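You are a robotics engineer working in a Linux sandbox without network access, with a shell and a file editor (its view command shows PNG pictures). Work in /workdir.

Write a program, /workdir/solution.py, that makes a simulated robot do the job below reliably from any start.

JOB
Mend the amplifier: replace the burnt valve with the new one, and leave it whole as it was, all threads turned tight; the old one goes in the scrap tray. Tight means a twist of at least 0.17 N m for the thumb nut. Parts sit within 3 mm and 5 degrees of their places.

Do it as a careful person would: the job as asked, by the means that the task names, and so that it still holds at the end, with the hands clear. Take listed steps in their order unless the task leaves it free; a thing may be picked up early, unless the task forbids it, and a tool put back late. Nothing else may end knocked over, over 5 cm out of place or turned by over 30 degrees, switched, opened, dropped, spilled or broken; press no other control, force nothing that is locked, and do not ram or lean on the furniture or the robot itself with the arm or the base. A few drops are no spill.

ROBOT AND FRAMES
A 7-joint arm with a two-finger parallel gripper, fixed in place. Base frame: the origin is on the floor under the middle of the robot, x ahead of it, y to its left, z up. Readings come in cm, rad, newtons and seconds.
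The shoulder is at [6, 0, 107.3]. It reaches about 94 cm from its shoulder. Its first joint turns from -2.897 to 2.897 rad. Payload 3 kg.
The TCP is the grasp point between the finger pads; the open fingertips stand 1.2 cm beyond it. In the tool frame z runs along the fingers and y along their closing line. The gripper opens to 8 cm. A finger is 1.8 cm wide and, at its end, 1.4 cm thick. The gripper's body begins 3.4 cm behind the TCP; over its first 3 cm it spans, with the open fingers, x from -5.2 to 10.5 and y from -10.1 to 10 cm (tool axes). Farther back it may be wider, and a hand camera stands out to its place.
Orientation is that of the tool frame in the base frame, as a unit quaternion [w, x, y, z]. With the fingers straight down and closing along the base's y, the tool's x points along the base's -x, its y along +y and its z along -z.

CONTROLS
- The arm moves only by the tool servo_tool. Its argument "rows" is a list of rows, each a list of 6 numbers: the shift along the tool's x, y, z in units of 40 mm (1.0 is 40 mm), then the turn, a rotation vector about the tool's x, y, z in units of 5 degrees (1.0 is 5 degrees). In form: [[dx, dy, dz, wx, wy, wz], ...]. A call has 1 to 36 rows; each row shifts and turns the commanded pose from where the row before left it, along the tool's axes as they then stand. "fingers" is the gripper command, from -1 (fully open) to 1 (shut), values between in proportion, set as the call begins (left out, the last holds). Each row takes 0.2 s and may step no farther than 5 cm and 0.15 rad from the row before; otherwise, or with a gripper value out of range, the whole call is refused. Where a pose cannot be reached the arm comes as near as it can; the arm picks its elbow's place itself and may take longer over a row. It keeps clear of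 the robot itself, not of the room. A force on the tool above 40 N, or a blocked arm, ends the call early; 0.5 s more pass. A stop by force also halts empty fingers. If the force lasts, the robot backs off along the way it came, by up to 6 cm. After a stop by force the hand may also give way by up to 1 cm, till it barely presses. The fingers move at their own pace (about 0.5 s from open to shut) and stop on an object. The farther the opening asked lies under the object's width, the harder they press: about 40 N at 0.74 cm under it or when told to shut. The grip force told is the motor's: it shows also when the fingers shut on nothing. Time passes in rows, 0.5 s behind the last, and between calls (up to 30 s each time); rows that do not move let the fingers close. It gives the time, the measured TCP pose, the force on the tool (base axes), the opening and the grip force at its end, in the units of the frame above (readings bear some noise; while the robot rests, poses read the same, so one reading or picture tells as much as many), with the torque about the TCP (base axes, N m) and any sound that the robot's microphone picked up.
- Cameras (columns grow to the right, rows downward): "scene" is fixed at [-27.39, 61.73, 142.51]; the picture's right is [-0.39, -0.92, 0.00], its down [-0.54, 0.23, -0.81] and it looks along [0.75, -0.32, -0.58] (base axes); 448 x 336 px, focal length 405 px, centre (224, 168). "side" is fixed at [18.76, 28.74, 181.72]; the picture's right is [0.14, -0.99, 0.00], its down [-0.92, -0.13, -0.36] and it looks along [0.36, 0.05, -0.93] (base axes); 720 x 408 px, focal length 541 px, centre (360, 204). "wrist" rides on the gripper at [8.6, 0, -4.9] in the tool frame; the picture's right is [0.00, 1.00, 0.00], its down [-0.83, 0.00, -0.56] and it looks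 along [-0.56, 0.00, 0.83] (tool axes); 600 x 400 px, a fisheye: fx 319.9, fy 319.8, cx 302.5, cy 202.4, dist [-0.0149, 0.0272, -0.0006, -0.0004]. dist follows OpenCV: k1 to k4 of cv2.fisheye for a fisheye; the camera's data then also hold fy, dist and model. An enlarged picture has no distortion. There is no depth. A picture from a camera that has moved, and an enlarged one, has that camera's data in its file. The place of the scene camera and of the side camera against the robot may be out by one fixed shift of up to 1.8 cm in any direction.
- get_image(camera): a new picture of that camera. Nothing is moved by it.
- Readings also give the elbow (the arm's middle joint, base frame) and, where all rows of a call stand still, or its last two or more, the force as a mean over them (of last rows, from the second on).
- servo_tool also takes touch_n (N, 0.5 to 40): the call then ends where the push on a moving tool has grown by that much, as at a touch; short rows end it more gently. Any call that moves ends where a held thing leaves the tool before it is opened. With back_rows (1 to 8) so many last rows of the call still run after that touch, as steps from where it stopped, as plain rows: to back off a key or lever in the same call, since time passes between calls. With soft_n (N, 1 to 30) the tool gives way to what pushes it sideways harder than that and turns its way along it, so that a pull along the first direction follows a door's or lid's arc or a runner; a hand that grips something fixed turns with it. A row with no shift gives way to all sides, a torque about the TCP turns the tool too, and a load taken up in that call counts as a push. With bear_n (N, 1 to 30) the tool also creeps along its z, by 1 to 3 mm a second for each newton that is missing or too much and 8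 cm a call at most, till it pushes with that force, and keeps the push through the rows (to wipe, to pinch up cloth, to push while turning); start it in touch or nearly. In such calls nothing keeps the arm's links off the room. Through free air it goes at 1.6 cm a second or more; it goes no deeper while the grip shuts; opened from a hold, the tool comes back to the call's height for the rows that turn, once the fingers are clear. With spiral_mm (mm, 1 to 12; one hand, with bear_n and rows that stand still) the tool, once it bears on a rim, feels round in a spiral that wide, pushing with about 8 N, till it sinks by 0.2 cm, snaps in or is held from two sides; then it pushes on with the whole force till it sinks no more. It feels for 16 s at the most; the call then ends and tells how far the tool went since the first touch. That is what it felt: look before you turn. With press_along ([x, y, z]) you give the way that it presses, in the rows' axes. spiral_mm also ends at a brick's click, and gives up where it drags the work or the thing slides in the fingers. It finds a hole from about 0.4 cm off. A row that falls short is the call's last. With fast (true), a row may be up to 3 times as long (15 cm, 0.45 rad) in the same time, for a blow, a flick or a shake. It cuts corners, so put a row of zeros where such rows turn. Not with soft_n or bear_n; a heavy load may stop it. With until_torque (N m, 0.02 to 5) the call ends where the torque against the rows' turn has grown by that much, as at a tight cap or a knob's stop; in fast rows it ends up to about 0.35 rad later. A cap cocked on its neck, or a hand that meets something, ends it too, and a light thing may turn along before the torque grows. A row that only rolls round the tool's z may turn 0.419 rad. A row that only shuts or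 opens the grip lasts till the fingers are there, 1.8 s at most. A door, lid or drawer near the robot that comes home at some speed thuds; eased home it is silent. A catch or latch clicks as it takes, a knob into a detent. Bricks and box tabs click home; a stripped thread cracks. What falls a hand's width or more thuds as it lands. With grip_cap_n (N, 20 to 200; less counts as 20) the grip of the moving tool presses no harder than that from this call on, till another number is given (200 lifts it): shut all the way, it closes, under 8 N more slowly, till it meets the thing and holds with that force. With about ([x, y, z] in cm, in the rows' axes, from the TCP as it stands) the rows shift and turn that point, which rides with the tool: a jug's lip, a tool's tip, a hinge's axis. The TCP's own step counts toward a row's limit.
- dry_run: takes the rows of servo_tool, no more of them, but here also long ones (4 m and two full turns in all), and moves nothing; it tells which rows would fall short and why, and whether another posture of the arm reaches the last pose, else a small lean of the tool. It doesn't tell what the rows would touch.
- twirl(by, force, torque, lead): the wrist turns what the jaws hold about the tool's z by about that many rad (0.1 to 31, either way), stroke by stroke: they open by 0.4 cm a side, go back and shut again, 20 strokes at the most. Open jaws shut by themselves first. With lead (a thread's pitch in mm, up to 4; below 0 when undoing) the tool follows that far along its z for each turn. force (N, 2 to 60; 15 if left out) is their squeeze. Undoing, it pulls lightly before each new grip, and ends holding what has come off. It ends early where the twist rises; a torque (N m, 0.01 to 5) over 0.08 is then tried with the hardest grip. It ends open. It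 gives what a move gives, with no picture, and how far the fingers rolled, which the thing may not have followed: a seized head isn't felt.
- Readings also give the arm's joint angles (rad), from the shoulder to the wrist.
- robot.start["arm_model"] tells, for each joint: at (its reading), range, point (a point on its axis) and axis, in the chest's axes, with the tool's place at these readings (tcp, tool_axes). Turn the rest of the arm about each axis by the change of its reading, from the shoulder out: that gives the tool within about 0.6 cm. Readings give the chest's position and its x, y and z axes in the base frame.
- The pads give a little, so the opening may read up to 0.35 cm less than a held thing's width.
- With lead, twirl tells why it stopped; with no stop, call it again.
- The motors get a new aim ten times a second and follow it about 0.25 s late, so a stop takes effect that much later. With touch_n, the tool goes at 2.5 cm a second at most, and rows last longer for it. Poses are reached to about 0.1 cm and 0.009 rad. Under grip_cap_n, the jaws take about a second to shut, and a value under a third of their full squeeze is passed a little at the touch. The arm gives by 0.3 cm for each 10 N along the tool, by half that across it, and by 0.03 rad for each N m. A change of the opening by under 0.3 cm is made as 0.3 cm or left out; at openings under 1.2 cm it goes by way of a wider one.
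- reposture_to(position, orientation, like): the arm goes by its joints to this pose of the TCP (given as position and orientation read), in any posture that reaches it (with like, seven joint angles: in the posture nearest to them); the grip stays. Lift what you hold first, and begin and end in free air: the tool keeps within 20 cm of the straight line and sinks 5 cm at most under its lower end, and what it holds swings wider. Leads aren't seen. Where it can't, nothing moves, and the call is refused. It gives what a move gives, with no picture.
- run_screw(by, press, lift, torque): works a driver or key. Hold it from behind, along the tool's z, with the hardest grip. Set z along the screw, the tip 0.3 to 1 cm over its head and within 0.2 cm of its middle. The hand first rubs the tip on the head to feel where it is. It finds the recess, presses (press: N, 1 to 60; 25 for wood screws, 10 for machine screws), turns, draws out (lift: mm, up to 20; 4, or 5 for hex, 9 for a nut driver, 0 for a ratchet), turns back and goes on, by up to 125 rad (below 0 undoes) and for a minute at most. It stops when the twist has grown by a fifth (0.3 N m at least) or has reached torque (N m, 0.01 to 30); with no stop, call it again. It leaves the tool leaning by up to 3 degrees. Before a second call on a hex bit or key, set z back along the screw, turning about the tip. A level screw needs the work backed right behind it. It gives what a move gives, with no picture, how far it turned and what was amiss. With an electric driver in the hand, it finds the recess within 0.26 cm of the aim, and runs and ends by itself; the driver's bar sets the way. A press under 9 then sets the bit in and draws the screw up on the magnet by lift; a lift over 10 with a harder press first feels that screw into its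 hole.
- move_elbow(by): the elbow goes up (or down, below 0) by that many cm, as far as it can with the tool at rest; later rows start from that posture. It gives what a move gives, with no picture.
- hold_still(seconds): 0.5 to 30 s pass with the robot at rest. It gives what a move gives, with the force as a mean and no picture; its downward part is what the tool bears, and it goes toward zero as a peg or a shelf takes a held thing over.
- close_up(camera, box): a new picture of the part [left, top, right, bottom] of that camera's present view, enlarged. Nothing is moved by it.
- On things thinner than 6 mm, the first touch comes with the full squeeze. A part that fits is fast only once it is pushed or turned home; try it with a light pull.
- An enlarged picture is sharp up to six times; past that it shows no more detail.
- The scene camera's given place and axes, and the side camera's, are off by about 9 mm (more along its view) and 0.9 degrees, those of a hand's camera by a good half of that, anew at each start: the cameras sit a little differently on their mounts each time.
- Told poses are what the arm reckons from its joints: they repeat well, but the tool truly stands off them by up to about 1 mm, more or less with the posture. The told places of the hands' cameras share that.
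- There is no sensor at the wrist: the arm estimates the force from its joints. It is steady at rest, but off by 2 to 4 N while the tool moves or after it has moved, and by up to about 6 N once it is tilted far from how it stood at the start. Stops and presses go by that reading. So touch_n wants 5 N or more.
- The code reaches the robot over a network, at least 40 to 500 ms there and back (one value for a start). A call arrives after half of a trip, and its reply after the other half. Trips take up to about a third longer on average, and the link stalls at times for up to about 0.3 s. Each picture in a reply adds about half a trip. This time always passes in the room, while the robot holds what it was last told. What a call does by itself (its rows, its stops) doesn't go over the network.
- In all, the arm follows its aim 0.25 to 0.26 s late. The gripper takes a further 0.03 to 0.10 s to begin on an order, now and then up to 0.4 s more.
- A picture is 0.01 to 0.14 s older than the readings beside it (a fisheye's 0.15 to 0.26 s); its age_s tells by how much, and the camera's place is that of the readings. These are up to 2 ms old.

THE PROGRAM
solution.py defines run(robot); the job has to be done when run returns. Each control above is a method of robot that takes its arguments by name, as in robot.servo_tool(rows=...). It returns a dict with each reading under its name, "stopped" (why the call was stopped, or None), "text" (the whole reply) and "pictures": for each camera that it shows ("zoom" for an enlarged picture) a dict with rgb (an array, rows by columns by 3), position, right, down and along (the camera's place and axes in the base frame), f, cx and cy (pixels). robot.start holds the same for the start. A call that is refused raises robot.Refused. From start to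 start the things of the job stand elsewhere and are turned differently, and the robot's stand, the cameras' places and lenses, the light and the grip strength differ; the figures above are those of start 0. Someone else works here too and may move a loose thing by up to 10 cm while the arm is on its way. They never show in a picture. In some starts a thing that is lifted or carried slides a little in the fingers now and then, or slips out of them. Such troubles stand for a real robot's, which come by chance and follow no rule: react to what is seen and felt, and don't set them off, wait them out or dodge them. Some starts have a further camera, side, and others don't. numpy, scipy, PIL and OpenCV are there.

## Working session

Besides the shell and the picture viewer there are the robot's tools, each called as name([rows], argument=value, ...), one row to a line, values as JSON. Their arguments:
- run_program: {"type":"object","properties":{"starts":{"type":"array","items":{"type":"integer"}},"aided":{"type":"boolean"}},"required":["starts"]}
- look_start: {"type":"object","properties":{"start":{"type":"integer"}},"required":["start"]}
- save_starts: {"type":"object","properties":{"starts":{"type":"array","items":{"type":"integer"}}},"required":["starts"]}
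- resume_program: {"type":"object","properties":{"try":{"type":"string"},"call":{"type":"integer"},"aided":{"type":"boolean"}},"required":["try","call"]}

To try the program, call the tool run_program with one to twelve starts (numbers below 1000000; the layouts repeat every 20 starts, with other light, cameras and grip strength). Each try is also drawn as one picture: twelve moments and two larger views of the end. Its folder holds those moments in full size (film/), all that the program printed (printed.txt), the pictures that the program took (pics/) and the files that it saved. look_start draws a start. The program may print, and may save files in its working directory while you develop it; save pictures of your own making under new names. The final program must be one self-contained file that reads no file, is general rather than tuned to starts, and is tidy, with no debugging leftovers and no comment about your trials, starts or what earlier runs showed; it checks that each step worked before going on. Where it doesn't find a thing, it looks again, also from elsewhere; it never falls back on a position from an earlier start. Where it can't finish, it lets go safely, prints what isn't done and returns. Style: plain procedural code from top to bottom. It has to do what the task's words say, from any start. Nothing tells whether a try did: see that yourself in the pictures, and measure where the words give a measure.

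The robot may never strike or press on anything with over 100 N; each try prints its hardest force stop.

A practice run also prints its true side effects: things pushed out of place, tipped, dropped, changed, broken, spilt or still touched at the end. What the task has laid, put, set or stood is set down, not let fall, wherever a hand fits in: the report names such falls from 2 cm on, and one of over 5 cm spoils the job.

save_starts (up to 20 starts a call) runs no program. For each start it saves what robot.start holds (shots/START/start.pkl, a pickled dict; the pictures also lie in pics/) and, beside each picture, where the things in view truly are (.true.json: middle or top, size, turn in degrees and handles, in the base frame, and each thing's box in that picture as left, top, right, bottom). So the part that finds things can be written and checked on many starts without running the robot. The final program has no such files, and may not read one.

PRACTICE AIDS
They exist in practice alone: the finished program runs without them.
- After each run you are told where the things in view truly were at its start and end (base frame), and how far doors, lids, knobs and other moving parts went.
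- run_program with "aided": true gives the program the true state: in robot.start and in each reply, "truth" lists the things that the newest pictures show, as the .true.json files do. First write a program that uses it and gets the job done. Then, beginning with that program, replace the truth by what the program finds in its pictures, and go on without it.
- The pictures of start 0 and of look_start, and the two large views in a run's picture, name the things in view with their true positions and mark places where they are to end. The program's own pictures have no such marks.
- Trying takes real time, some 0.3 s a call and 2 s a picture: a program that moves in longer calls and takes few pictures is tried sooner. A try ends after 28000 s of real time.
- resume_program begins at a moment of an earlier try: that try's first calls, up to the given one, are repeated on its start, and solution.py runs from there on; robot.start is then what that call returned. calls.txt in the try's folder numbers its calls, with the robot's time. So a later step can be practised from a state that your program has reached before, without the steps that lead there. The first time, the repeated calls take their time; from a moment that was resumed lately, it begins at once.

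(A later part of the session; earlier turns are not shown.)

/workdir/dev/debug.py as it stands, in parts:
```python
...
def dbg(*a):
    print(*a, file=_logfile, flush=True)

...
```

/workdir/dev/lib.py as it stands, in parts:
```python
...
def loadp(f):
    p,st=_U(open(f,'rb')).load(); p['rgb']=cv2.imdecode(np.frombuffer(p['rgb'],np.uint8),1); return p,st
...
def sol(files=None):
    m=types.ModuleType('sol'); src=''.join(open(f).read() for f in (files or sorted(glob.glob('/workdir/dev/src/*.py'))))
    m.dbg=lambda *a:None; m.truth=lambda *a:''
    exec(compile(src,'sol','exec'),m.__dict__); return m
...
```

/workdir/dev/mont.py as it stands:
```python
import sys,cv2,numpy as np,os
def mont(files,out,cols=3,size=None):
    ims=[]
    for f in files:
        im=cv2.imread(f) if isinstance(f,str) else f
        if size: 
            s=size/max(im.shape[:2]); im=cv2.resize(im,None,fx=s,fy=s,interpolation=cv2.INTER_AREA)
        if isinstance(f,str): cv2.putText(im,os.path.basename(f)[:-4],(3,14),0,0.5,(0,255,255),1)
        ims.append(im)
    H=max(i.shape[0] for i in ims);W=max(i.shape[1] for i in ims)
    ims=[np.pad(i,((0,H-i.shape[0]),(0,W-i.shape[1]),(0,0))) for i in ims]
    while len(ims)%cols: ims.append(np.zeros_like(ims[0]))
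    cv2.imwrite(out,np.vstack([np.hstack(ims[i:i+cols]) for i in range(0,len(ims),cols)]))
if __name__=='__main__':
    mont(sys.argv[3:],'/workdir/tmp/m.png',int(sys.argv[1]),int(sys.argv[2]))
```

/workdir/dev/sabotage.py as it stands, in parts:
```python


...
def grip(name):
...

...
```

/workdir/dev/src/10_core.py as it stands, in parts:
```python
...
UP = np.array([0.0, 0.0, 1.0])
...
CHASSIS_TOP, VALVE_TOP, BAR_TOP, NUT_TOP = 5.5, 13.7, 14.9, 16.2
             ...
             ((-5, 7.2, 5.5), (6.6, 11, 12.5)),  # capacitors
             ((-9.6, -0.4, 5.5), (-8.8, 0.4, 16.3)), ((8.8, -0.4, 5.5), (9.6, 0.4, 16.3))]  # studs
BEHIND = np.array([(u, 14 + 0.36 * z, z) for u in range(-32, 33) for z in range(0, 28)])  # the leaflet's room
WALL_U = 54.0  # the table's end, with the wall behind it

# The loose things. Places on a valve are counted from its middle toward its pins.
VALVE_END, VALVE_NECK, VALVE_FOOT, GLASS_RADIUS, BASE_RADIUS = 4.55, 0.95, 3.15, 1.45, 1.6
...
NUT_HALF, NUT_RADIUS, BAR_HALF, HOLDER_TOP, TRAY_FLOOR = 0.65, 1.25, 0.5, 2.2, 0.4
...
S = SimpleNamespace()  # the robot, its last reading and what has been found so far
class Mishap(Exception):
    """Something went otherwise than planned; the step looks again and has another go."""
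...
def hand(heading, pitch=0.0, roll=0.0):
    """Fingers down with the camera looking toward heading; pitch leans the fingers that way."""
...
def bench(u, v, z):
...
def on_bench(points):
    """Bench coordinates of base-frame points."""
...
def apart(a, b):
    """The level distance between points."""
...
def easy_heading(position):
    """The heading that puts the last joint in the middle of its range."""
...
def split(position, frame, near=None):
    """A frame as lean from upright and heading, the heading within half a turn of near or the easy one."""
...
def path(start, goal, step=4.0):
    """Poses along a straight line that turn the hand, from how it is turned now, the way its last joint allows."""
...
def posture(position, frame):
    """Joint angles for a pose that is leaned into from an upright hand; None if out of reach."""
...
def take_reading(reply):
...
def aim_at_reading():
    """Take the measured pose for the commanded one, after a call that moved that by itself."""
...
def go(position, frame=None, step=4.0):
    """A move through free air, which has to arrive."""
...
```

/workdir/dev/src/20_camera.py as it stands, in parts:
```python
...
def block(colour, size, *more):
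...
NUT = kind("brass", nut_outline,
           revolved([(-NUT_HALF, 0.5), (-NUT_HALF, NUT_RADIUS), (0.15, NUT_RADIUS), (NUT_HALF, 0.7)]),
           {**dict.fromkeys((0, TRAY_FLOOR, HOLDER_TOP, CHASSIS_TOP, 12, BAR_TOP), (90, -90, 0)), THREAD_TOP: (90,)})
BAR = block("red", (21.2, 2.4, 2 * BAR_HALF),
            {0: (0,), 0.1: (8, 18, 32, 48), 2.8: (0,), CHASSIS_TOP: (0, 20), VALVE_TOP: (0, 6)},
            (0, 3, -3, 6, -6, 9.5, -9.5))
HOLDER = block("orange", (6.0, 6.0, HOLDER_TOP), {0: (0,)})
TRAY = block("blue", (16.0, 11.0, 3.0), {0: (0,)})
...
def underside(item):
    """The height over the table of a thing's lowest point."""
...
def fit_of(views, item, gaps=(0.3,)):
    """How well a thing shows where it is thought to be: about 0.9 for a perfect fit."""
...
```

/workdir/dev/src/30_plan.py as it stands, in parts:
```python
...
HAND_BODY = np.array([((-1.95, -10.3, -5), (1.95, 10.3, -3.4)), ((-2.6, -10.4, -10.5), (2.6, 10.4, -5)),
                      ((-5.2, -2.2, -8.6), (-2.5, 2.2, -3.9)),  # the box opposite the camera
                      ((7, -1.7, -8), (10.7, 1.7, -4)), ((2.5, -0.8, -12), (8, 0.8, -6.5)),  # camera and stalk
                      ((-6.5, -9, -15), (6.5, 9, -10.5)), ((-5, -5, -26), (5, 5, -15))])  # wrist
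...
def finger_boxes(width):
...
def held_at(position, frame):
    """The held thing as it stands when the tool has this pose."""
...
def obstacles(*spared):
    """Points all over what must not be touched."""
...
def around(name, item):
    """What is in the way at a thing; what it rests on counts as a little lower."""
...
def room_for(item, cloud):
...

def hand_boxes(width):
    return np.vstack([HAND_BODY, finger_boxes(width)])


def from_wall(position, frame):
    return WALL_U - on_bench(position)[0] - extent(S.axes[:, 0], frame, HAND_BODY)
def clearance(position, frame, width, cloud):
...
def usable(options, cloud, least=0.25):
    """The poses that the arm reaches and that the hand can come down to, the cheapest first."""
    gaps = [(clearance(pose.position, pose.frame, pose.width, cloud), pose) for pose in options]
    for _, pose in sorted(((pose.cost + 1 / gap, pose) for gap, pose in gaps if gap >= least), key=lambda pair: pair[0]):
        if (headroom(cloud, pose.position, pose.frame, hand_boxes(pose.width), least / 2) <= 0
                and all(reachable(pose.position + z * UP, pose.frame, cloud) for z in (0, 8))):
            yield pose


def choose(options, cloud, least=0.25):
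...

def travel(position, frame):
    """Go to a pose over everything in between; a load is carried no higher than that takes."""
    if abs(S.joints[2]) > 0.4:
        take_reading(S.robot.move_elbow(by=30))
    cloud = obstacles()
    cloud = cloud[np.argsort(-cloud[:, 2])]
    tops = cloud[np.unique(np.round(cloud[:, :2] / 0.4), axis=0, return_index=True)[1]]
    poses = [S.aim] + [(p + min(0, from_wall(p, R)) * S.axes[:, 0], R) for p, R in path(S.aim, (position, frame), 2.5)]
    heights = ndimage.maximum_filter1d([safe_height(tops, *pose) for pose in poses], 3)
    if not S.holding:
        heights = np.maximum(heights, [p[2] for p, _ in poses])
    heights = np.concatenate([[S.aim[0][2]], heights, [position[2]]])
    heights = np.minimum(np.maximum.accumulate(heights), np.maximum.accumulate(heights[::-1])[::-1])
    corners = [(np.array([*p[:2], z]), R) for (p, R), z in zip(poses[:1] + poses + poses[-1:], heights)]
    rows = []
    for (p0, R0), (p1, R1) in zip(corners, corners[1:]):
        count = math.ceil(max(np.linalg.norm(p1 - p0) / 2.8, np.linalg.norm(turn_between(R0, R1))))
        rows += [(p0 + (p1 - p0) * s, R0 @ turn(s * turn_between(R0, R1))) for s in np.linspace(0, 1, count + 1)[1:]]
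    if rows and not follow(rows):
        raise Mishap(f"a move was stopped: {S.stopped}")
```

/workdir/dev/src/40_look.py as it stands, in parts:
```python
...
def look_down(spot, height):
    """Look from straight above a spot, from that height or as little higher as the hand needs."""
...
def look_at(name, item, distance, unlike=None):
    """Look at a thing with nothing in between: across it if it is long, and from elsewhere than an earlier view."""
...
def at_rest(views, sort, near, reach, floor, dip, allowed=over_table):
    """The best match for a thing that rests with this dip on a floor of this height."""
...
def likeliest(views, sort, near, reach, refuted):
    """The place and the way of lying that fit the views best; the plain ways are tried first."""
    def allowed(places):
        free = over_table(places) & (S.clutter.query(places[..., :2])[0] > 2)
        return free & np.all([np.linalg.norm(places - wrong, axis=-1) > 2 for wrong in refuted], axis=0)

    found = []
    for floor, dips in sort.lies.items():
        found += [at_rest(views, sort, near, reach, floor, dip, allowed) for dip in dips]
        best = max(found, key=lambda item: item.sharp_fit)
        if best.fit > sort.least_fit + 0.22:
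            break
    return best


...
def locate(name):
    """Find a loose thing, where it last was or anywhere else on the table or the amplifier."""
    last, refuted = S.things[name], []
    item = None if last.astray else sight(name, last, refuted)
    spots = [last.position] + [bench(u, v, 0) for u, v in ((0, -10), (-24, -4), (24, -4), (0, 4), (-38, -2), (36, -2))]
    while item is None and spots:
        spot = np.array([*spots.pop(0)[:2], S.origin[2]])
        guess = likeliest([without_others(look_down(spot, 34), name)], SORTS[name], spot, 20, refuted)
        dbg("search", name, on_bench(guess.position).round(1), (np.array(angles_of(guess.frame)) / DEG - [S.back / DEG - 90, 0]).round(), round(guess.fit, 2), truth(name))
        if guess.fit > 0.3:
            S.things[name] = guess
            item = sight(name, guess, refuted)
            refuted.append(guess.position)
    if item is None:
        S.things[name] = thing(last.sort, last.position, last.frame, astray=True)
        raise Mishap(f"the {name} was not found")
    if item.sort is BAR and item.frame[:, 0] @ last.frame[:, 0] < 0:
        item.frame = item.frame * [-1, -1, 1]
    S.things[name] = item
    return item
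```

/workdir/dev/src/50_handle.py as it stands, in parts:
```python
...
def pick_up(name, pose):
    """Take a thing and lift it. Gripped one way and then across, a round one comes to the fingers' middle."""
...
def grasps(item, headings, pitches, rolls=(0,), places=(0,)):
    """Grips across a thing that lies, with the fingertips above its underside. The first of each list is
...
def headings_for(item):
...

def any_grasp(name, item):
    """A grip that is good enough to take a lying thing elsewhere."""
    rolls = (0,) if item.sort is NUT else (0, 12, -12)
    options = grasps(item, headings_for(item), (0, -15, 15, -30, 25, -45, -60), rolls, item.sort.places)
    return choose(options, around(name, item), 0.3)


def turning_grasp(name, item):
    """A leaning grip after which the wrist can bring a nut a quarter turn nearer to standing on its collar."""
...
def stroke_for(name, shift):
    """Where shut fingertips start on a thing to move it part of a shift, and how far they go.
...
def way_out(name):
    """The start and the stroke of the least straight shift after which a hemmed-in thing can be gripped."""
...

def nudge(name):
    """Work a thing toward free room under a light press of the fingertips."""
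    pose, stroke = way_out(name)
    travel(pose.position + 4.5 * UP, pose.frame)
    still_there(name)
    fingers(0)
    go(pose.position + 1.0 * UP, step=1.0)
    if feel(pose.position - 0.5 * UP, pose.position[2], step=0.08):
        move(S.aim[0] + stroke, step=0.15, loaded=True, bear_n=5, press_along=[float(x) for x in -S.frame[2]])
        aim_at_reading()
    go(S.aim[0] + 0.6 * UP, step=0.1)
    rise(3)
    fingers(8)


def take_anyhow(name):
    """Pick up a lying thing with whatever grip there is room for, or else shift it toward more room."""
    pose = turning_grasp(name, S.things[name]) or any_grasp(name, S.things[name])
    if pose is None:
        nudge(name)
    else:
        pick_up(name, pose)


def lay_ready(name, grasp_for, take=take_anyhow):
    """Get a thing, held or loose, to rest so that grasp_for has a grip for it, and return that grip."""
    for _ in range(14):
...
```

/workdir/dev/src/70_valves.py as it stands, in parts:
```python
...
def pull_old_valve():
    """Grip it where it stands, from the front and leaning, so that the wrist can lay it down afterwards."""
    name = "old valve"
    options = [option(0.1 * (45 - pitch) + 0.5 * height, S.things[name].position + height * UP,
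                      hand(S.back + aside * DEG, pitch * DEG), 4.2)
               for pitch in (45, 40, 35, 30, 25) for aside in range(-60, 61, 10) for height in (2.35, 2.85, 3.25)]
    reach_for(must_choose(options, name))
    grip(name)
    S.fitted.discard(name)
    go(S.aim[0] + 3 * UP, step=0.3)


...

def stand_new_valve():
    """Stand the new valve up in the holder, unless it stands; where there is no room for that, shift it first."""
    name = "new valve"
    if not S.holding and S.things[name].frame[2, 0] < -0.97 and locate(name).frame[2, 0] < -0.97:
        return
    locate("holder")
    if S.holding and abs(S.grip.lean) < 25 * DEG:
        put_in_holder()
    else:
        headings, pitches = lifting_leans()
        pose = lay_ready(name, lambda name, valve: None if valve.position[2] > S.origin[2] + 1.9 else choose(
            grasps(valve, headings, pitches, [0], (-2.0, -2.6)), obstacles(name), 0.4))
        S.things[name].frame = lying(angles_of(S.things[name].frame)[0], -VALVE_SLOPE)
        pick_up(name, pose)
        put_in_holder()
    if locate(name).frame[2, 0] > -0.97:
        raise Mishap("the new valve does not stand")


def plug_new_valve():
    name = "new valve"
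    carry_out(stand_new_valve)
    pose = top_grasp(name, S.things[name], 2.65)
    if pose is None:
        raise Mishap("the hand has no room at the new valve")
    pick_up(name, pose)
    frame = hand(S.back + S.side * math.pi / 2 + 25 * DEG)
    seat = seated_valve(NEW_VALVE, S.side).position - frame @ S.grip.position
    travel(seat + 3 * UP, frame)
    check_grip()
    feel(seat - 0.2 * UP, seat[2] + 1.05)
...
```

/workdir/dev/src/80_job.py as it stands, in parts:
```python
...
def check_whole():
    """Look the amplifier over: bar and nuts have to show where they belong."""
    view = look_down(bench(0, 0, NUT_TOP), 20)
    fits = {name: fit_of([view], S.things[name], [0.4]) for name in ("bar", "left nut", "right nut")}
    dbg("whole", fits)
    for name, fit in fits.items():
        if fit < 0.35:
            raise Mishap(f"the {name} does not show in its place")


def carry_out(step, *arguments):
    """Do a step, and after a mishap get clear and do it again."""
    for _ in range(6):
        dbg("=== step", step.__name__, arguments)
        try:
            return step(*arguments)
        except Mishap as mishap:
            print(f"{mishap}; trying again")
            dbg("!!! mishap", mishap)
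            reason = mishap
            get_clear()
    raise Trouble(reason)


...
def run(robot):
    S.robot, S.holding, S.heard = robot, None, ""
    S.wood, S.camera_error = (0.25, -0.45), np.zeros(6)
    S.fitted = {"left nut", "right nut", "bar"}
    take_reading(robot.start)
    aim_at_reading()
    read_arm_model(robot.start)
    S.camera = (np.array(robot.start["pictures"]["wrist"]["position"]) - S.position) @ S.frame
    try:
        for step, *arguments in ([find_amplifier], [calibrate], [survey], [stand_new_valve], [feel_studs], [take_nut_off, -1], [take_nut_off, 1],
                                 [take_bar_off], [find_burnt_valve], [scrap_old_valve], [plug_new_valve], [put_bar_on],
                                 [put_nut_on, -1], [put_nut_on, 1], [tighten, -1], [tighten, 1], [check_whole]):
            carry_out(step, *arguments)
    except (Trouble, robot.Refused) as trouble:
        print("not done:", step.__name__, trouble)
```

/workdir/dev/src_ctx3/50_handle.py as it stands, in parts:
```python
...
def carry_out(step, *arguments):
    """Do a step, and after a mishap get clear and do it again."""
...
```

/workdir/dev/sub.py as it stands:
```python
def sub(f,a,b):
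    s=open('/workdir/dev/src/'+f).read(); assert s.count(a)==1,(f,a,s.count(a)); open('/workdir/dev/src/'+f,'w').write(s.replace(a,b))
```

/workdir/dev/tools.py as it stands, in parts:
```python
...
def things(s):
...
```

```bash
cd /workdir; python3 - <<'E'
import sys; sys.path.insert(0,'/workdir/dev')
from lib import *
m=sol(); S=m.S
for s,n in ((4,255),(19,337),(19,369),(12,300),(12,315),(1,488)):
    p,st=loadp('runs/034_start%d/p%03d.pkl'%(s,n)); R=st['frame']
    print(s,n,'pitch %.0f roll %.0f'%(np.degrees(np.arcsin(-R[2,0])),np.degrees(np.arcsin(R[2,1]))))
for r in sorted(glob.glob('runs/03[134]_start*')):
    L=open(r+'/log.txt').read().split('\n')
    for i,l in enumerate(L):
        if 'left the tool' in l or ('slipped out' in l and not any('SABO' in x for x in L[i-4:i])) and 0:
            j=max(k for k in range(i) if 'grip<' in L[k] or '<grip' in L[k])
            g=lambda l:(re.search(r'(\d+)s',l).group(1),re.search(r'-> (\[[^\]]*\])',l).group(1))
            print(r[5:],g(L[j]),g(l),re.findall(r'\[([a-z_<]+)\]$',l),re.search(r'w([0-9.]+)',L[j]).group(1))
E
```

```text
4 255 pitch 9 roll -12
19 337 pitch 0 roll 12
19 369 pitch 0 roll -12
12 300 pitch 0 roll -12
12 315 pitch 25 roll -0
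1 488 pitch -0 roll -0
031_start13 ('187', '[-24.45, 7.46, 2.12]') ('193', '[-33.85, -2.26, 6.6]') ['travel<park<stand_new_valve'] 2.78
031_start17 ('608', '[1.59, 0.05, 15.28]') ('616', '[38.03, -3.52, 19.4]') ['travel<park<take_bar_off'] 2.33
031_start17 ('749', '[38.12, -3.54, 1.33]') ('753', '[38.14, -3.45, 12.7]') ['travel<lower_onto<put_bar_on'] 2.33
031_start3 ('792', '[-37.95, 4.81, 1.42]') ('797', '[-21.42, 2.06, 13.91]') ['travel<lower_onto<put_nut_on'] 2.34
031_start3 ('815', '[-28.36, 0.06, 1.49]') ('819', '[-28.3, 0.02, 10.5]') ['travel<lower_onto<put_nut_on'] 2.34
033_start13 ('487', '[-9.23, -0.02, 17.47]') ('488', '[-9.25, -0.05, 19.5]') ['follow<rise<take_nut_off'] 2.36
033_start2 ('713', '[3.61, 0.01, 12.03]') ('721', '[5.14, -0.35, 19.65]') ['follow<travel<scrap_old_valve'] 2.78
033_start2 ('877', '[38.04, -14.08, 1.49]') ('882', '[14.17, -5.26, 14.01]') ['follow<travel<lower_onto'] 2.32
033_start2 ('972', '[34.95, -11.46, 1.42]') ('974', '[34.94, -11.48, 4.41]') ['follow<travel<park'] 2.32
034_start1 ('786', '[-24.87, -3.95, 7.84]') ('788', '[-24.95, -3.97, 11.06]') ['follow<rise<pick_up'] 2.81
034_start1 ('862', '[-24.78, -4.01, 8.0]') ('867', '[-18.09, -3.1, 13.75]') ['follow<travel<plug_new_valve'] 2.69
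034_start19 ('94', '[-18.47, 2.38, 1.74]') ('95', '[-18.43, 2.39, 4.75]') ['follow<rise<pick_up'] 2.75
034_start3 ('603', '[9.13, -0.02, 17.29]') ('604', '[9.13, -0.01, 19.32]') ['follow<rise<unscrew'] 2.34
```

```bash
cd /workdir; python3 - <<'E'
import sys; sys.path.insert(0,'dev')
from sub import sub
# sockets
sub('10_core.py','''             ((-9.6, -0.4, 5.5), (-8.8, 0.4, 16.3)), ((8.8, -0.4, 5.5), (9.6, 0.4, 16.3))]  # studs
''','''             ((-5.2, -1.6, 5.5), (-2, 1.6, 6)), ((2, -1.6, 5.5), (5.2, 1.6, 6)),  # sockets
             ((-9.6, -0.4, 5.5), (-8.8, 0.4, 16.3)), ((8.8, -0.4, 5.5), (9.6, 0.4, 16.3))]  # studs
''')
# solid fingers
sub('30_plan.py','''def hand_boxes(width):
    return np.vstack([HAND_BODY, finger_boxes(width)])
''','''def hand_boxes(width):
    """The hand, with the space between its fingers filled."""
    one, other = np.split(finger_boxes(width), 2)
    return np.vstack([HAND_BODY, np.stack([other[:, 0], one[:, 1]], axis=1)])
''')
# doubt
sub('30_plan.py','''    """The poses that the arm reaches and that the hand can come down to, the cheapest first."""
    gaps = [(clearance(pose.position, pose.frame, pose.width, cloud), pose) for pose in options]
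    for _, pose in sorted(((pose.cost + 1 / gap, pose) for gap, pose in gaps if gap >= least), key=lambda pair: pair[0]):
''','''    """The poses that the arm reaches and that the hand can come down to, the cheapest first.
    After a setback the order is shaken, so that the next go differs from the last."""
    gaps = [(clearance(pose.position, pose.frame, pose.width, cloud), pose) for pose in options]
    costs = [(pose.cost + 1 / gap + S.setbacks * S.dice.random(), pose) for gap, pose in gaps if gap >= least]
    for _, pose in sorted(costs, key=lambda pair: pair[0]):
''')
sub('30_plan.py','''def travel(position, frame):
    """Go to a pose over everything in between; a load is carried no higher than that takes."""
    if abs(S.joints[2]) > 0.4:
        take_reading(S.robot.move_elbow(by=30))
    cloud = obstacles()
''','''def raise_elbow():
    """Keep the elbow up; an arm that has twisted far round is set right high above the table."""
    if abs(S.joints[2]) > 1.6 and not S.holding:
        high = bench(-5, -5, 44)
        frame = hand(easy_heading(high))
        go(np.array([*S.aim[0][:2], high[2]]))
        take_reading(S.robot.reposture_to(position=high.tolist(), like=posture(high, frame).tolist(),
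                                          orientation=np.roll(Rotation.from_matrix(frame).as_quat(), 1).tolist()))
        aim_at_reading()
    elif abs(S.joints[2]) > 0.4:
        take_reading(S.robot.move_elbow(by=30))


def way_in(position, frame):
    """The poses by which a load that belongs over the amplifier comes there straight from the front."""
    u, v, _ = on_bench(held_at(position, frame).position) if S.holding else (0, PORCH_V, 0)
    length = v - PORCH_V if abs(u) < 15 and v > PORCH_V else 0.0
    return [(position - s * S.axes[:, 1], frame) for s in np.linspace(length, 0, 1 + math.ceil(length / 2.5))]


def travel(position, frame):
    """Go to a pose over everything in between; a load is carried no higher than that takes."""
    raise_elbow()
    leaving, entering = way_in(*S.aim)[::-1], way_in(position, frame)
    if apart(S.aim[0], position) < 5:
        leaving, entering = leaving[:1], entering[-1:]
    between = [(p + min(0, from_wall(p, R)) * S.axes[:, 0], R) for p, R in path(leaving[-1], entering[0], 2.5)]
    poses, cloud = leaving + between + entering[1:], obstacles()
''')
sub('30_plan.py','''    poses = [S.aim] + [(p + min(0, from_wall(p, R)) * S.axes[:, 0], R) for p, R in path(S.aim, (position, frame), 2.5)]
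''','')
sub('10_core.py','''WALL_U = 54.0  # the table's end, with the wall behind it
''','''WALL_U = 54.0  # the table's end, with the wall behind it
PORCH_V = -8.5  # the lane in front of the amplifier along which things are carried
''')
# bar: no rolled grasps, on edge
sub('50_handle.py','''    rolls = (0,) if item.sort is NUT else (0, 12, -12)
''','''    rolls = (0, 12, -12) if item.sort.outline is valve_outline else (0,)
''')
sub('20_camera.py','''HOLDER = block(''','''BAR_ON_EDGE = block("red", (21.2, 2 * BAR_HALF, 2.4), {0: (0,), 0.1: (8, 18), CHASSIS_TOP: (0,)}, BAR.places)
HOLDER = block(''')
sub('40_look.py','''    found = []
    for floor, dips in sort.lies.items():
        found += [at_rest(views, sort, near, reach, floor, dip, allowed) for dip in dips]
''','''    found, forms = [], (BAR, BAR_ON_EDGE) if sort is BAR else (sort,)
    for form, floor in [(form, floor) for floor in sort.lies for form in forms if floor in form.lies]:
        found += [at_rest(views, form, near, reach, floor, dip, allowed) for dip in form.lies[floor]]
''')
sub('40_look.py','''    if item.sort is BAR and item.frame''','''    if name == "bar" and item.frame''')
sub('50_handle.py','''def nudge(name):
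    """Work a thing toward free room under a light press of the fingertips."""
    pose, stroke = way_out(name)
''','''def nudge(name, pose, stroke):
    """Move a thing under a light press of the fingertips."""
''')
sub('50_handle.py','''    """Pick up a lying thing with whatever grip there is room for, or else shift it toward more room."""
    pose = turning_grasp(name, S.things[name]) or any_grasp(name, S.things[name])
    if pose is None:
        nudge(name)
    else:
        pick_up(name, pose)
''','''    """Pick up a lying thing with whatever grip there is room for, or else shift it toward more room.
    A bar that stands free on its edge is tipped over."""
    item = S.things[name]
    if item.sort is BAR_ON_EDGE and room_for(item, obstacles(name)) > 1.8:
        found = stroke_for(name, np.array([0, math.copysign(2.2, item.frame[:, 1] @ S.axes[:, 1]), 0]))
        if found:
            return nudge(name, *found)
    pose = turning_grasp(name, item) or any_grasp(name, item)
    return pick_up(name, pose) if pose else nudge(name, *way_out(name))
''')
sub('70_valves.py','go(S.aim[0] + 3 * UP, step=0.3)','go(S.aim[0] + 2.5 * UP, step=0.3)')
sub('80_job.py','''    view = look_down(bench(0, 0, NUT_TOP), 20)
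    fits = {name: fit_of([view], S.things[name], [0.4]) for name in ("bar", "left nut", "right nut")}
    dbg("whole", fits)
    for name, fit in fits.items():
        if fit < 0.35:
            raise Mishap(f"the {name} does not show in its place")
''','''    above = look_down(bench(0, 0, NUT_TOP), 20)
    for name in ("bar", "left nut", "right nut"):
        item = S.things[name]
        dbg("whole", name, round(fit_of([above], item, [0.4]), 2))
        if fit_of([above], item, [0.4]) < 0.35 and fit_of([look_at(name, item, 20, above)], item, [0.4]) < 0.35:
            raise Mishap(f"the {name} does not show in its place")
''')
sub('80_job.py','''    for _ in range(6):
        dbg("=== step", step.__name__, arguments)
        try:
            return step(*arguments)
        except Mishap as mishap:''','''    for setbacks in range(8):
        S.setbacks = max(0, setbacks - 1)
        dbg("=== step", step.__name__, arguments)
        try:
            return step(*arguments)
        except (Mishap, S.robot.Refused) as mishap:''')
sub('80_job.py','''    S.wood, S.camera_error =''','''    S.dice = np.random.default_rng(0)
    S.wood, S.camera_error =''')
sub('80_job.py','''[tighten, 1], [check_whole]''','''[tighten, 1], [scrap_old_valve], [check_whole]''')
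E
sed -n '/^def way_out/,/^def nudge/p' dev/src/50_handle.py
```

```text
def way_out(name):
    """The start and the stroke of the least straight shift after which a hemmed-in thing can be gripped."""
    item, cloud = S.things[name], obstacles(name)
    floor, base = S.origin[2] + underside(item), lying(angles_of(item.frame)[0])
    walls, ground = cloud[cloud[:, 2] > floor + 0.4], cKDTree(cloud[abs(cloud[:, 2] - floor) < 0.5, :2])
    room, shifts = min(room_for(item, walls), 0.6), []
    for way in circle(16) @ turn(math.pi / 16 * UP):
        for length in range(1, 15):
            moved = thing(item.sort, item.position + length * base @ way, item.frame)
            falls = underside(item) > 1.5 and ground.query(moved.position[:2])[0] > 0.5
            if falls or room_for(moved, walls) < room - 0.05 or from_edge(points_of(moved)).min() < 1.0:
                break
            shifts.append((length * math.hypot(way[0], 1.5 * way[1]), length * way, moved))
    for _, shift, moved in sorted(shifts, key=lambda entry: entry[0]):
        pitches = (0,) if underside(item) < 1.5 else (0, -30, -60)
        if choose(grasps(moved, headings_for(moved), pitches, [0], item.sort.places), around(name, moved), 0.34):
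            found = stroke_for(name, shift)
            if found:
                dbg("nudge", name, shift.round(1), (found[1] @ S.axes).round(1), (found[0].frame[:, 2] @ S.axes).round(2))
                return found
    raise Mishap(f"the {name} cannot be got at")


def nudge(name, pose, stroke):
```

```bash
cd /workdir; python3 - <<'E'
import sys; sys.path.insert(0,'dev')
from sub import sub
sub('70_valves.py','    carry_out(stand_new_valve)\n','    stand_new_valve()\n')
sub('50_handle.py','''def any_grasp(name, item):''','''def any_grasp(name, item, pitches=(0, -15, 15, -30, 25, -45, -60), least=0.3):''')
sub('50_handle.py','''    options = grasps(item, headings_for(item), (0, -15, 15, -30, 25, -45, -60), rolls, item.sort.places)
    return choose(options, around(name, item), 0.3)
''','''    return choose(grasps(item, headings_for(item), pitches, rolls, item.sort.places), around(name, item), least)
''')
sub('50_handle.py','''        pitches = (0,) if underside(item) < 1.5 else (0, -30, -60)
        if choose(grasps(moved, headings_for(moved), pitches, [0], item.sort.places), around(name, moved), 0.34):
''','''        if any_grasp(name, moved, (0,) if underside(item) < 1.5 else (0, -30, -60), 0.34):
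''')
E
sed -i 's/^_SAB_P, _SAB_MAX, _SAB_SALT = .*/_SAB_P, _SAB_MAX, _SAB_SALT = 0.4, 4, 0/' dev/sabotage.py
dev/build.sh dev dev/sabotage.py && echo ok
```

```text
ok
```

run_program(starts=[11,4,19,25,26,29,30,34,35,38], aided=true)

```text
start 11: the program ran to its end; ended at 3424 s after 1790 calls; force stops 0; side effects: none; picture: runs/035_start11/film.png
truly, at the start (base frame, cm): retainer bar middle [56.8, 22.1, 88.4], turned -45.0 degrees; valve middle [54.2, 24.7, 83.2], turned -45.0 degrees; valve middle [38.0, 48.0, 75.5], turned -58.0 degrees; thumb nut middle [50.3, 28.6, 89.5], turned -45.0 degrees; thumb nut middle [63.3, 15.6, 89.5], turned -45.0 degrees; burnt valve middle [59.3, 19.6, 83.2], turned -45.0 degrees; scrap tray top [74.5, 3.0, 74.4], turned -45.0 degrees
truly, at the end (base frame, cm): retainer bar middle [32.2, 50.8, 75.2], turned -134.0 degrees; valve middle [54.2, 24.7, 83.2], turned -45.0 degrees; valve middle [59.3, 19.6, 83.2], turned -136.0 degrees; thumb nut middle [33.5, 32.6, 74.6], turned 70.0 degrees; thumb nut middle [58.1, 3.8, 74.6], turned -60.0 degrees; burnt valve middle [73.8, 2.4, 75.9], turned -60.0 degrees; scrap tray top [74.5, 3.0, 74.4], turned -45.0 degrees; valve holder middle [42.7, 44.8, 75.1], turned -71.0 degrees; knurled bushing middle [13.7, 51.6, 74.4], turned -45.0 degrees; knurled bushing middle [10.1, 47.9, 74.4], turned -45.0 degrees; knurled bushing middle [10.1, 55.3, 74.4], turned -45.0 degrees; knurled bushing middle [6.4, 51.6, 74.4], turned -45.0 degrees; bone nut middle [3.1, 58.2, 75.1], turned 45.0 degrees; valve amplifier middle [59.1, 24.5, 82.1], turned -45.0 degrees; washer rest middle [-4.0, 65.3, 74.7], turned -45.0 degrees; short bass neck middle [-4.5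, 80.6, 75.5], turned -45.0 degrees
sabotage bar
the bar slipped out of the fingers; trying again
sabotage bar
the bar slipped out of the fingers; trying again
sabotage old valve
the old valve slipped out of the fingers; trying again
the bar slipped out of the fingers; trying again
the bar cannot be brought to a free place; trying again
the bar cannot be brought to a free place; trying again
the bar cannot be brought to a free place; trying again
the fingers met something on their way down; trying again
the bar cannot be brought to a free place; trying again
the bar slipped out of the fingers; trying again
the bar cannot be brought to a free place; trying again
not done: put_bar_on the bar cannot be brought to a free place

start 4: the program ran to its end; ended at 1720 s after 664 calls; force stops 0; side effects: none; picture: runs/035_start4/film.png
truly, at the start (base frame, cm): retainer bar middle [49.7, 29.2, 88.4], turned -45.0 degrees; valve middle [47.2, 31.7, 83.2], turned -45.0 degrees; valve middle [33.6, 47.6, 75.5], turned 55.0 degrees; thumb nut middle [43.2, 35.7, 89.5], turned -45.0 degrees; thumb nut middle [56.2, 22.7, 89.5], turned -45.0 degrees; burnt valve middle [52.3, 26.7, 83.2], turned -45.0 degrees; scrap tray top [67.4, 10.1, 74.4], turned -45.0 degrees; valve amplifier middle [52.0, 31.5, 82.1], turned -45.0 degrees; scrap tray middle [67.4, 10.1, 75.5], turned -45.0 degrees
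truly, at the end (base frame, cm): retainer bar middle [49.6, 29.2, 88.4], turned -45.0 degrees; valve middle [47.1, 31.7, 83.2], turned -45.0 degrees; valve middle [52.2, 26.6, 83.2], turned -1.0 degrees; thumb nut middle [43.1, 35.7, 89.5], turned 69.0 degrees; thumb nut middle [56.2, 22.7, 89.5], turned -41.0 degrees; burnt valve middle [67.5, 10.2, 75.9], turned 147.0 degrees; scrap tray top [67.4, 10.1, 74.4], turned -45.0 degrees; valve amplifier middle [52.0, 31.5, 82.1], turned -45.0 degrees; amplifier leaflet middle [72.7, 43.4, 87.3], turned -52.0 degrees; scrap tray middle [67.4, 10.1, 75.5], turned -45.0 degrees; valve holder middle [29.2, 44.1, 75.1], turned -45.0 degrees
sabotage new valve
the new valve slipped out of the fingers; trying again
sabotage bar
the bar slipped out of the fingers; trying again
sabotage new valve
the new valve slipped out of the fingers; trying again
the left nut is no longer where it was; trying again
sabotage right nut
the right nut slipped out of the fingers; trying again

start 19: the program ran to its end; ended at 1681 s after 665 calls; force stops 0; side effects: none; picture: runs/035_start19/film.png
truly, at the start (base frame, cm): retainer bar middle [25.7, -67.4, 88.4], turned -135.0 degrees; valve middle [28.2, -64.8, 83.2], turned -135.0 degrees; valve middle [41.7, -55.2, 75.5], turned 123.0 degrees; thumb nut middle [32.2, -60.9, 89.5], turned -135.0 degrees; thumb nut middle [19.2, -73.9, 89.5], turned -135.0 degrees; burnt valve middle [23.1, -69.9, 83.2], turned -135.0 degrees; scrap tray top [6.6, -85.1, 74.4], turned -135.0 degrees
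truly, at the end (base frame, cm): retainer bar middle [25.6, -67.4, 88.4], turned -135.0 degrees; valve middle [28.2, -64.8, 83.2], turned -135.0 degrees; valve middle [23.1, -69.9, 83.2], turned -134.0 degrees; thumb nut middle [32.2, -60.8, 89.5], turned -10.0 degrees; thumb nut middle [19.1, -73.8, 89.5], turned -131.0 degrees; burnt valve middle [6.7, -84.6, 75.9], turned 44.0 degrees; scrap tray top [6.6, -85.1, 74.4], turned -135.0 degrees; valve amplifier middle [28.0, -69.7, 82.1], turned -135.0 degrees; scrap tray middle [6.6, -85.1, 75.5], turned -135.0 degrees; amplifier leaflet middle [47.2, -90.8, 87.3], turned -151.0 degrees; valve holder middle [40.6, -46.9, 75.1], turned -135.0 degrees
sabotage new valve
the new valve slipped out of the fingers; trying again
sabotage new valve
the new valve slipped out of the fingers; trying again
sabotage right nut
the right nut slipped out of the fingers; trying again
sabotage bar
the bar slipped out of the fingers; trying again
the new valve's pins do not find their holes; trying again
the new valve does not snap home; trying again
the new valve's pins do not find their holes; trying again

start 25: the program ran to its end; ended at 686 s after 410 calls; force stops 0; side effects: spare valve is still touched; picture: runs/035_start25/film.png
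truly, at the start (base frame, cm): retainer bar middle [36.3, -49.7, 88.4], turned -135.0 degrees; valve middle [38.8, -47.2, 83.2], turned -135.0 degrees; valve middle [58.4, -35.4, 75.5], turned -165.0 degrees; thumb nut middle [42.8, -43.2, 89.5], turned -135.0 degrees; thumb nut middle [29.8, -56.2, 89.5], turned -135.0 degrees; burnt valve middle [33.7, -52.3, 83.2], turned -135.0 degrees; scrap tray top [17.2, -67.4, 74.4], turned -135.0 degrees
truly, at the end (base frame, cm): retainer bar middle [36.3, -49.7, 88.4], turned -135.0 degrees; valve middle [38.8, -47.2, 83.2], turned -135.0 degrees; valve middle [8.4, -70.1, 99.9], turned -110.0 degrees; thumb nut middle [42.8, -43.2, 89.5], turned -135.0 degrees; thumb nut middle [29.8, -56.2, 89.5], turned -135.0 degrees; burnt valve middle [33.7, -52.3, 83.2], turned -135.0 degrees; scrap tray top [17.2, -67.4, 74.4], turned -135.0 degrees; scrap tray middle [17.2, -67.4, 75.5], turned -135.0 degrees; valve amplifier middle [38.6, -52.0, 82.1], turned -135.0 degrees
sabotage new valve
the new valve slipped out of the fingers; trying again
the new valve does not go into the holder; trying again
the holder was not found; trying again
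the holder was not found; trying again
the holder was not found; trying again
the holder was not found; trying again
the holder was not found; trying again
the holder was not found; trying again
not done: stand_new_valve the holder was not found

start 26: the program ran to its end; ended at 1790 s after 639 calls; force stops 0; side effects: none; picture: runs/035_start26/film.png
truly, at the start (base frame, cm): retainer bar middle [49.7, 29.2, 88.4], turned -45.0 degrees; valve middle [47.2, 31.7, 83.2], turned -45.0 degrees; valve middle [27.2, 32.0, 75.5], turned -171.0 degrees; thumb nut middle [43.2, 35.7, 89.5], turned -45.0 degrees; thumb nut middle [56.2, 22.7, 89.5], turned -45.0 degrees; burnt valve middle [52.3, 26.7, 83.2], turned -45.0 degrees; scrap tray top [67.4, 10.1, 74.4], turned -45.0 degrees; valve holder middle [29.2, 44.1, 75.1], turned -45.0 degrees
truly, at the end (base frame, cm): retainer bar middle [49.6, 29.2, 88.4], turned -45.0 degrees; valve middle [47.1, 31.7, 83.2], turned -45.0 degrees; valve middle [52.2, 26.6, 83.2], turned -1.0 degrees; thumb nut middle [43.1, 35.7, 89.5], turned 8.0 degrees; thumb nut middle [56.1, 22.6, 89.5], turned -52.0 degrees; burnt valve middle [67.4, 10.1, 75.9], turned -61.0 degrees; scrap tray top [67.4, 10.1, 74.4], turned -45.0 degrees; valve amplifier middle [52.0, 31.5, 82.1], turned -45.0 degrees; scrap tray middle [67.4, 10.1, 75.5], turned -45.0 degrees; amplifier leaflet middle [75.9, 44.4, 87.3], turned -52.0 degrees; valve holder middle [29.2, 44.0, 75.1], turned -45.0 degrees
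sabotage new valve
the new valve slipped out of the fingers; trying again
sabotage bar
the bar slipped out of the fingers; trying again
sabotage bar
the bar slipped out of the fingers; trying again
sabotage new valve
the new valve slipped out of the fingers; trying again
the new valve cannot be got at; trying again
the new valve cannot be got at; trying again
the new valve cannot be got at; trying again
the left nut slipped out of the fingers; trying again

start 29: the program ran to its end; ended at 1661 s after 594 calls; force stops 0; side effects: none; picture: runs/035_start29/film.png
truly, at the start (base frame, cm): retainer bar middle [63.9, 43.3, 88.4], turned -45.0 degrees; valve middle [61.3, 45.9, 83.2], turned -45.0 degrees; valve middle [43.5, 46.1, 75.5], turned -20.0 degrees; thumb nut middle [57.4, 49.8, 89.5], turned -45.0 degrees; thumb nut middle [70.4, 36.8, 89.5], turned -45.0 degrees; burnt valve middle [66.4, 40.8, 83.2], turned -45.0 degrees; scrap tray top [81.5, 24.2, 74.4], turned -45.0 degrees
truly, at the end (base frame, cm): retainer bar middle [63.8, 43.4, 88.4], turned -45.0 degrees; valve middle [61.3, 45.8, 83.2], turned -45.0 degrees; valve middle [66.3, 40.7, 83.2], turned -46.0 degrees; thumb nut middle [57.3, 49.8, 89.5], turned 97.0 degrees; thumb nut middle [70.3, 36.8, 89.5], turned 169.0 degrees; burnt valve middle [80.9, 24.6, 75.9], turned 115.0 degrees; scrap tray top [81.5, 24.2, 74.4], turned -45.0 degrees; valve amplifier middle [66.1, 45.6, 82.1], turned -45.0 degrees; valve holder middle [47.8, 42.7, 75.1], turned -7.0 degrees; scrap tray middle [81.5, 24.2, 75.5], turned -45.0 degrees; amplifier leaflet middle [93.6, 63.4, 87.3], turned -43.0 degrees
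sabotage right nut
the right nut slipped out of the fingers; trying again
sabotage right nut
the right nut slipped out of the fingers; trying again
sabotage bar
the bar slipped out of the fingers; trying again
sabotage bar
the bar slipped out of the fingers; trying again
the bar slipped out of the fingers; trying again

start 30: the program ran to its end; ended at 1691 s after 668 calls; force stops 1, the hardest at 40 N; side effects: none; picture: runs/035_start30/film.png
truly, at the start (base frame, cm): retainer bar middle [56.8, 29.2, 88.4], turned -45.0 degrees; valve middle [54.2, 31.7, 83.2], turned -45.0 degrees; valve middle [36.2, 29.5, 75.5], turned -60.0 degrees; thumb nut middle [50.3, 35.7, 89.5], turned -45.0 degrees; thumb nut middle [63.3, 22.7, 89.5], turned -45.0 degrees; burnt valve middle [59.3, 26.6, 83.2], turned -45.0 degrees; scrap tray top [74.5, 10.1, 74.4], turned -45.0 degrees; valve holder middle [32.2, 34.2, 75.1], turned -49.0 degrees; knurled bushing middle [13.7, 58.7, 74.4], turned -45.0 degrees; valve amplifier middle [59.1, 31.5, 82.1], turned -45.0 degrees; knurled bushing middle [10.1, 55.0, 74.4], turned -45.0 degrees
truly, at the end (base frame, cm): retainer bar middle [56.8, 29.2, 88.4], turned -45.0 degrees; valve middle [54.2, 31.7, 83.2], turned -45.0 degrees; valve middle [59.3, 26.6, 83.2], turned -46.0 degrees; thumb nut middle [50.2, 35.7, 89.5], turned 98.0 degrees; thumb nut middle [63.2, 22.7, 89.5], turned 167.0 degrees; burnt valve middle [74.4, 10.2, 75.9], turned 148.0 degrees; scrap tray top [74.5, 10.1, 74.4], turned -45.0 degrees; scrap tray middle [74.5, 10.1, 75.5], turned -45.0 degrees; valve amplifier middle [59.1, 31.5, 82.1], turned -45.0 degrees; amplifier leaflet middle [78.1, 53.8, 87.3], turned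 -42.0 degrees
sabotage left nut
the left nut slipped out of the fingers; trying again
sabotage bar
the bar slipped out of the fingers; trying again
sabotage new valve
the new valve slipped out of the fingers; trying again
sabotage bar
the bar slipped out of the fingers; trying again

start 34: the program ran to its end; ended at 1769 s after 763 calls; force stops 0; side effects: spare valve broken; picture: runs/035_start34/film.png
truly, at the start (base frame, cm): retainer bar middle [67.4, 25.7, 88.4], turned -45.0 degrees; valve middle [64.8, 28.2, 83.2], turned -45.0 degrees; valve middle [44.8, 34.1, 75.5], turned 118.0 degrees; thumb nut middle [60.9, 32.2, 89.5], turned -45.0 degrees; thumb nut middle [73.9, 19.1, 89.5], turned -45.0 degrees; burnt valve middle [69.9, 23.1, 83.2], turned -45.0 degrees; scrap tray top [85.1, 6.6, 74.4], turned -45.0 degrees; knurled bushing middle [20.7, 51.5, 74.4], turned -45.0 degrees; knurled bushing middle [24.3, 55.1, 74.4], turned -45.0 degrees; knurled bushing middle [17.0, 55.2, 74.4], turned -45.0 degrees; knurled bushing middle [20.7, 58.8, 74.4], turned -45.0 degrees; bone nut middle [13.7, 61.7, 75.1], turned 45.0 degrees
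truly, at the end (base frame, cm): retainer bar middle [36.9, 49.1, 74.5], turned -75.0 degrees; valve middle [64.8, 28.2, 83.2], turned -45.0 degrees; valve middle [-530.4, 777.5, -6003.1], turned 20.0 degrees; thumb nut middle [48.3, 46.1, 74.6], turned 81.0 degrees; thumb nut middle [68.9, 7.3, 74.6], turned -80.0 degrees; burnt valve middle [84.7, 6.3, 75.9], turned 148.0 degrees; scrap tray top [85.1, 6.6, 74.4], turned -45.0 degrees; scrap tray middle [85.1, 6.6, 75.5], turned -45.0 degrees; valve amplifier middle [69.7, 28.0, 82.1], turned -45.0 degrees
sabotage new valve
the new valve slipped out of the fingers; trying again
sabotage bar
the bar slipped out of the fingers; trying again
sabotage new valve
the arm fell short of a pose; trying again
the new valve does not go into the holder; trying again
the new valve does not go into the holder; trying again
the new valve does not go into the holder; trying again
the new valve slipped out of the fingers; trying again
the new valve was not found; trying again
the new valve was not found; trying again
the new valve was not found; trying again
not done: plug_new_valve the new valve was not found

start 35: the program ran to its end; ended at 1685 s after 586 calls; force stops 0; side effects: none; picture: runs/035_start35/film.png
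truly, at the start (base frame, cm): retainer bar middle [70.9, 36.3, 88.4], turned -45.0 degrees; valve middle [68.4, 38.8, 83.2], turned -45.0 degrees; valve middle [42.9, 57.0, 75.5], turned 29.0 degrees; thumb nut middle [64.4, 42.8, 89.5], turned -45.0 degrees; thumb nut middle [77.4, 29.8, 89.5], turned -45.0 degrees; burnt valve middle [73.5, 33.7, 83.2], turned -45.0 degrees; scrap tray top [88.6, 17.2, 74.4], turned -45.0 degrees; valve holder middle [50.4, 51.1, 75.1], turned -45.0 degrees; knurled bushing middle [24.2, 62.1, 74.4], turned -45.0 degrees
truly, at the end (base frame, cm): retainer bar middle [70.8, 36.3, 88.4], turned -45.0 degrees; valve middle [68.3, 38.8, 83.2], turned -45.0 degrees; valve middle [73.4, 33.7, 83.2], turned 179.0 degrees; thumb nut middle [64.3, 42.8, 89.5], turned 40.0 degrees; thumb nut middle [77.3, 29.7, 89.5], turned -4.0 degrees; burnt valve middle [88.4, 17.8, 75.9], turned 149.0 degrees; scrap tray top [88.7, 17.2, 74.4], turned -45.0 degrees; valve amplifier middle [73.2, 38.6, 82.1], turned -45.0 degrees; scrap tray middle [88.7, 17.2, 75.5], turned -45.0 degrees; amplifier leaflet middle [86.8, 61.5, 87.3], turned -38.0 degrees; valve holder middle [50.5, 51.1, 75.1], turned -45.0 degrees
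sabotage right nut
the right nut slipped out of the fingers; trying again
sabotage bar
the bar slipped out of the fingers; trying again
sabotage new valve
the new valve slipped out of the fingers; trying again
sabotage new valve
the new valve slipped out of the fingers; trying again

start 38: the program ran to its end; ended at 3855 s after 1862 calls; force stops 1, the hardest at 40 N; side effects: valve retainer is still touched; picture: runs/035_start38/film.png
truly, at the start (base frame, cm): retainer bar middle [60.8, -14.5, 88.4], turned -90.0 degrees; valve middle [60.8, -10.9, 83.2], turned -90.0 degrees; valve middle [58.6, 4.0, 75.5], turned 89.0 degrees; thumb nut middle [60.8, -5.3, 89.5], turned -90.0 degrees; thumb nut middle [60.8, -23.7, 89.5], turned -90.0 degrees; burnt valve middle [60.8, -18.1, 83.2], turned -90.0 degrees; scrap tray top [59.8, -40.5, 74.4], turned -90.0 degrees
truly, at the end (base frame, cm): retainer bar middle [60.1, 23.8, 81.2], turned 30.0 degrees; valve middle [60.8, -10.9, 83.2], turned -90.0 degrees; valve middle [56.9, 10.3, 79.3], turned 17.0 degrees; thumb nut middle [65.7, 23.5, 74.6], turned -15.0 degrees; thumb nut middle [48.8, -28.6, 74.6], turned -105.0 degrees; burnt valve middle [60.8, -18.1, 83.2], turned -90.0 degrees; scrap tray top [59.8, -40.5, 74.4], turned -90.0 degrees; valve holder middle [56.9, 10.4, 75.1], turned -90.0 degrees; knurled bushing middle [51.2, 36.8, 74.4], turned -90.0 degrees; knurled bushing middle [46.0, 36.8, 74.4], turned -90.0 degrees; knurled bushing middle [51.2, 42.0, 74.4], turned -90.0 degrees; knurled bushing middle [46.0, 42.0, 74.4], turned -90.0 degrees; bone nut middle [48.3, 49.0, 75.1], turned 0.0 degrees; washer rest middle [48.3, 59.0, 74.7], turned -90.0 degrees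; valve amplifier middle [64.1, -14.5, 82.1], turned -90.0 degrees; short bass neck middle [58.8, 70.2, 75.5], turned -90.0 degrees
sabotage new valve
the new valve slipped out of the fingers; trying again
sabotage new valve
the new valve slipped out of the fingers; trying again
sabotage bar
the bar slipped out of the fingers; trying again
the bar cannot be brought to a free place; trying again
the bar cannot be brought to a free place; trying again
the bar cannot be brought to a free place; trying again
the bar cannot be brought to a free place; trying again
the bar cannot be brought to a free place; trying again
sabotage bar
the bar slipped out of the fingers; trying again
the bar cannot be brought to a free place; trying again
not done: take_bar_off the bar cannot be brought to a free place
```

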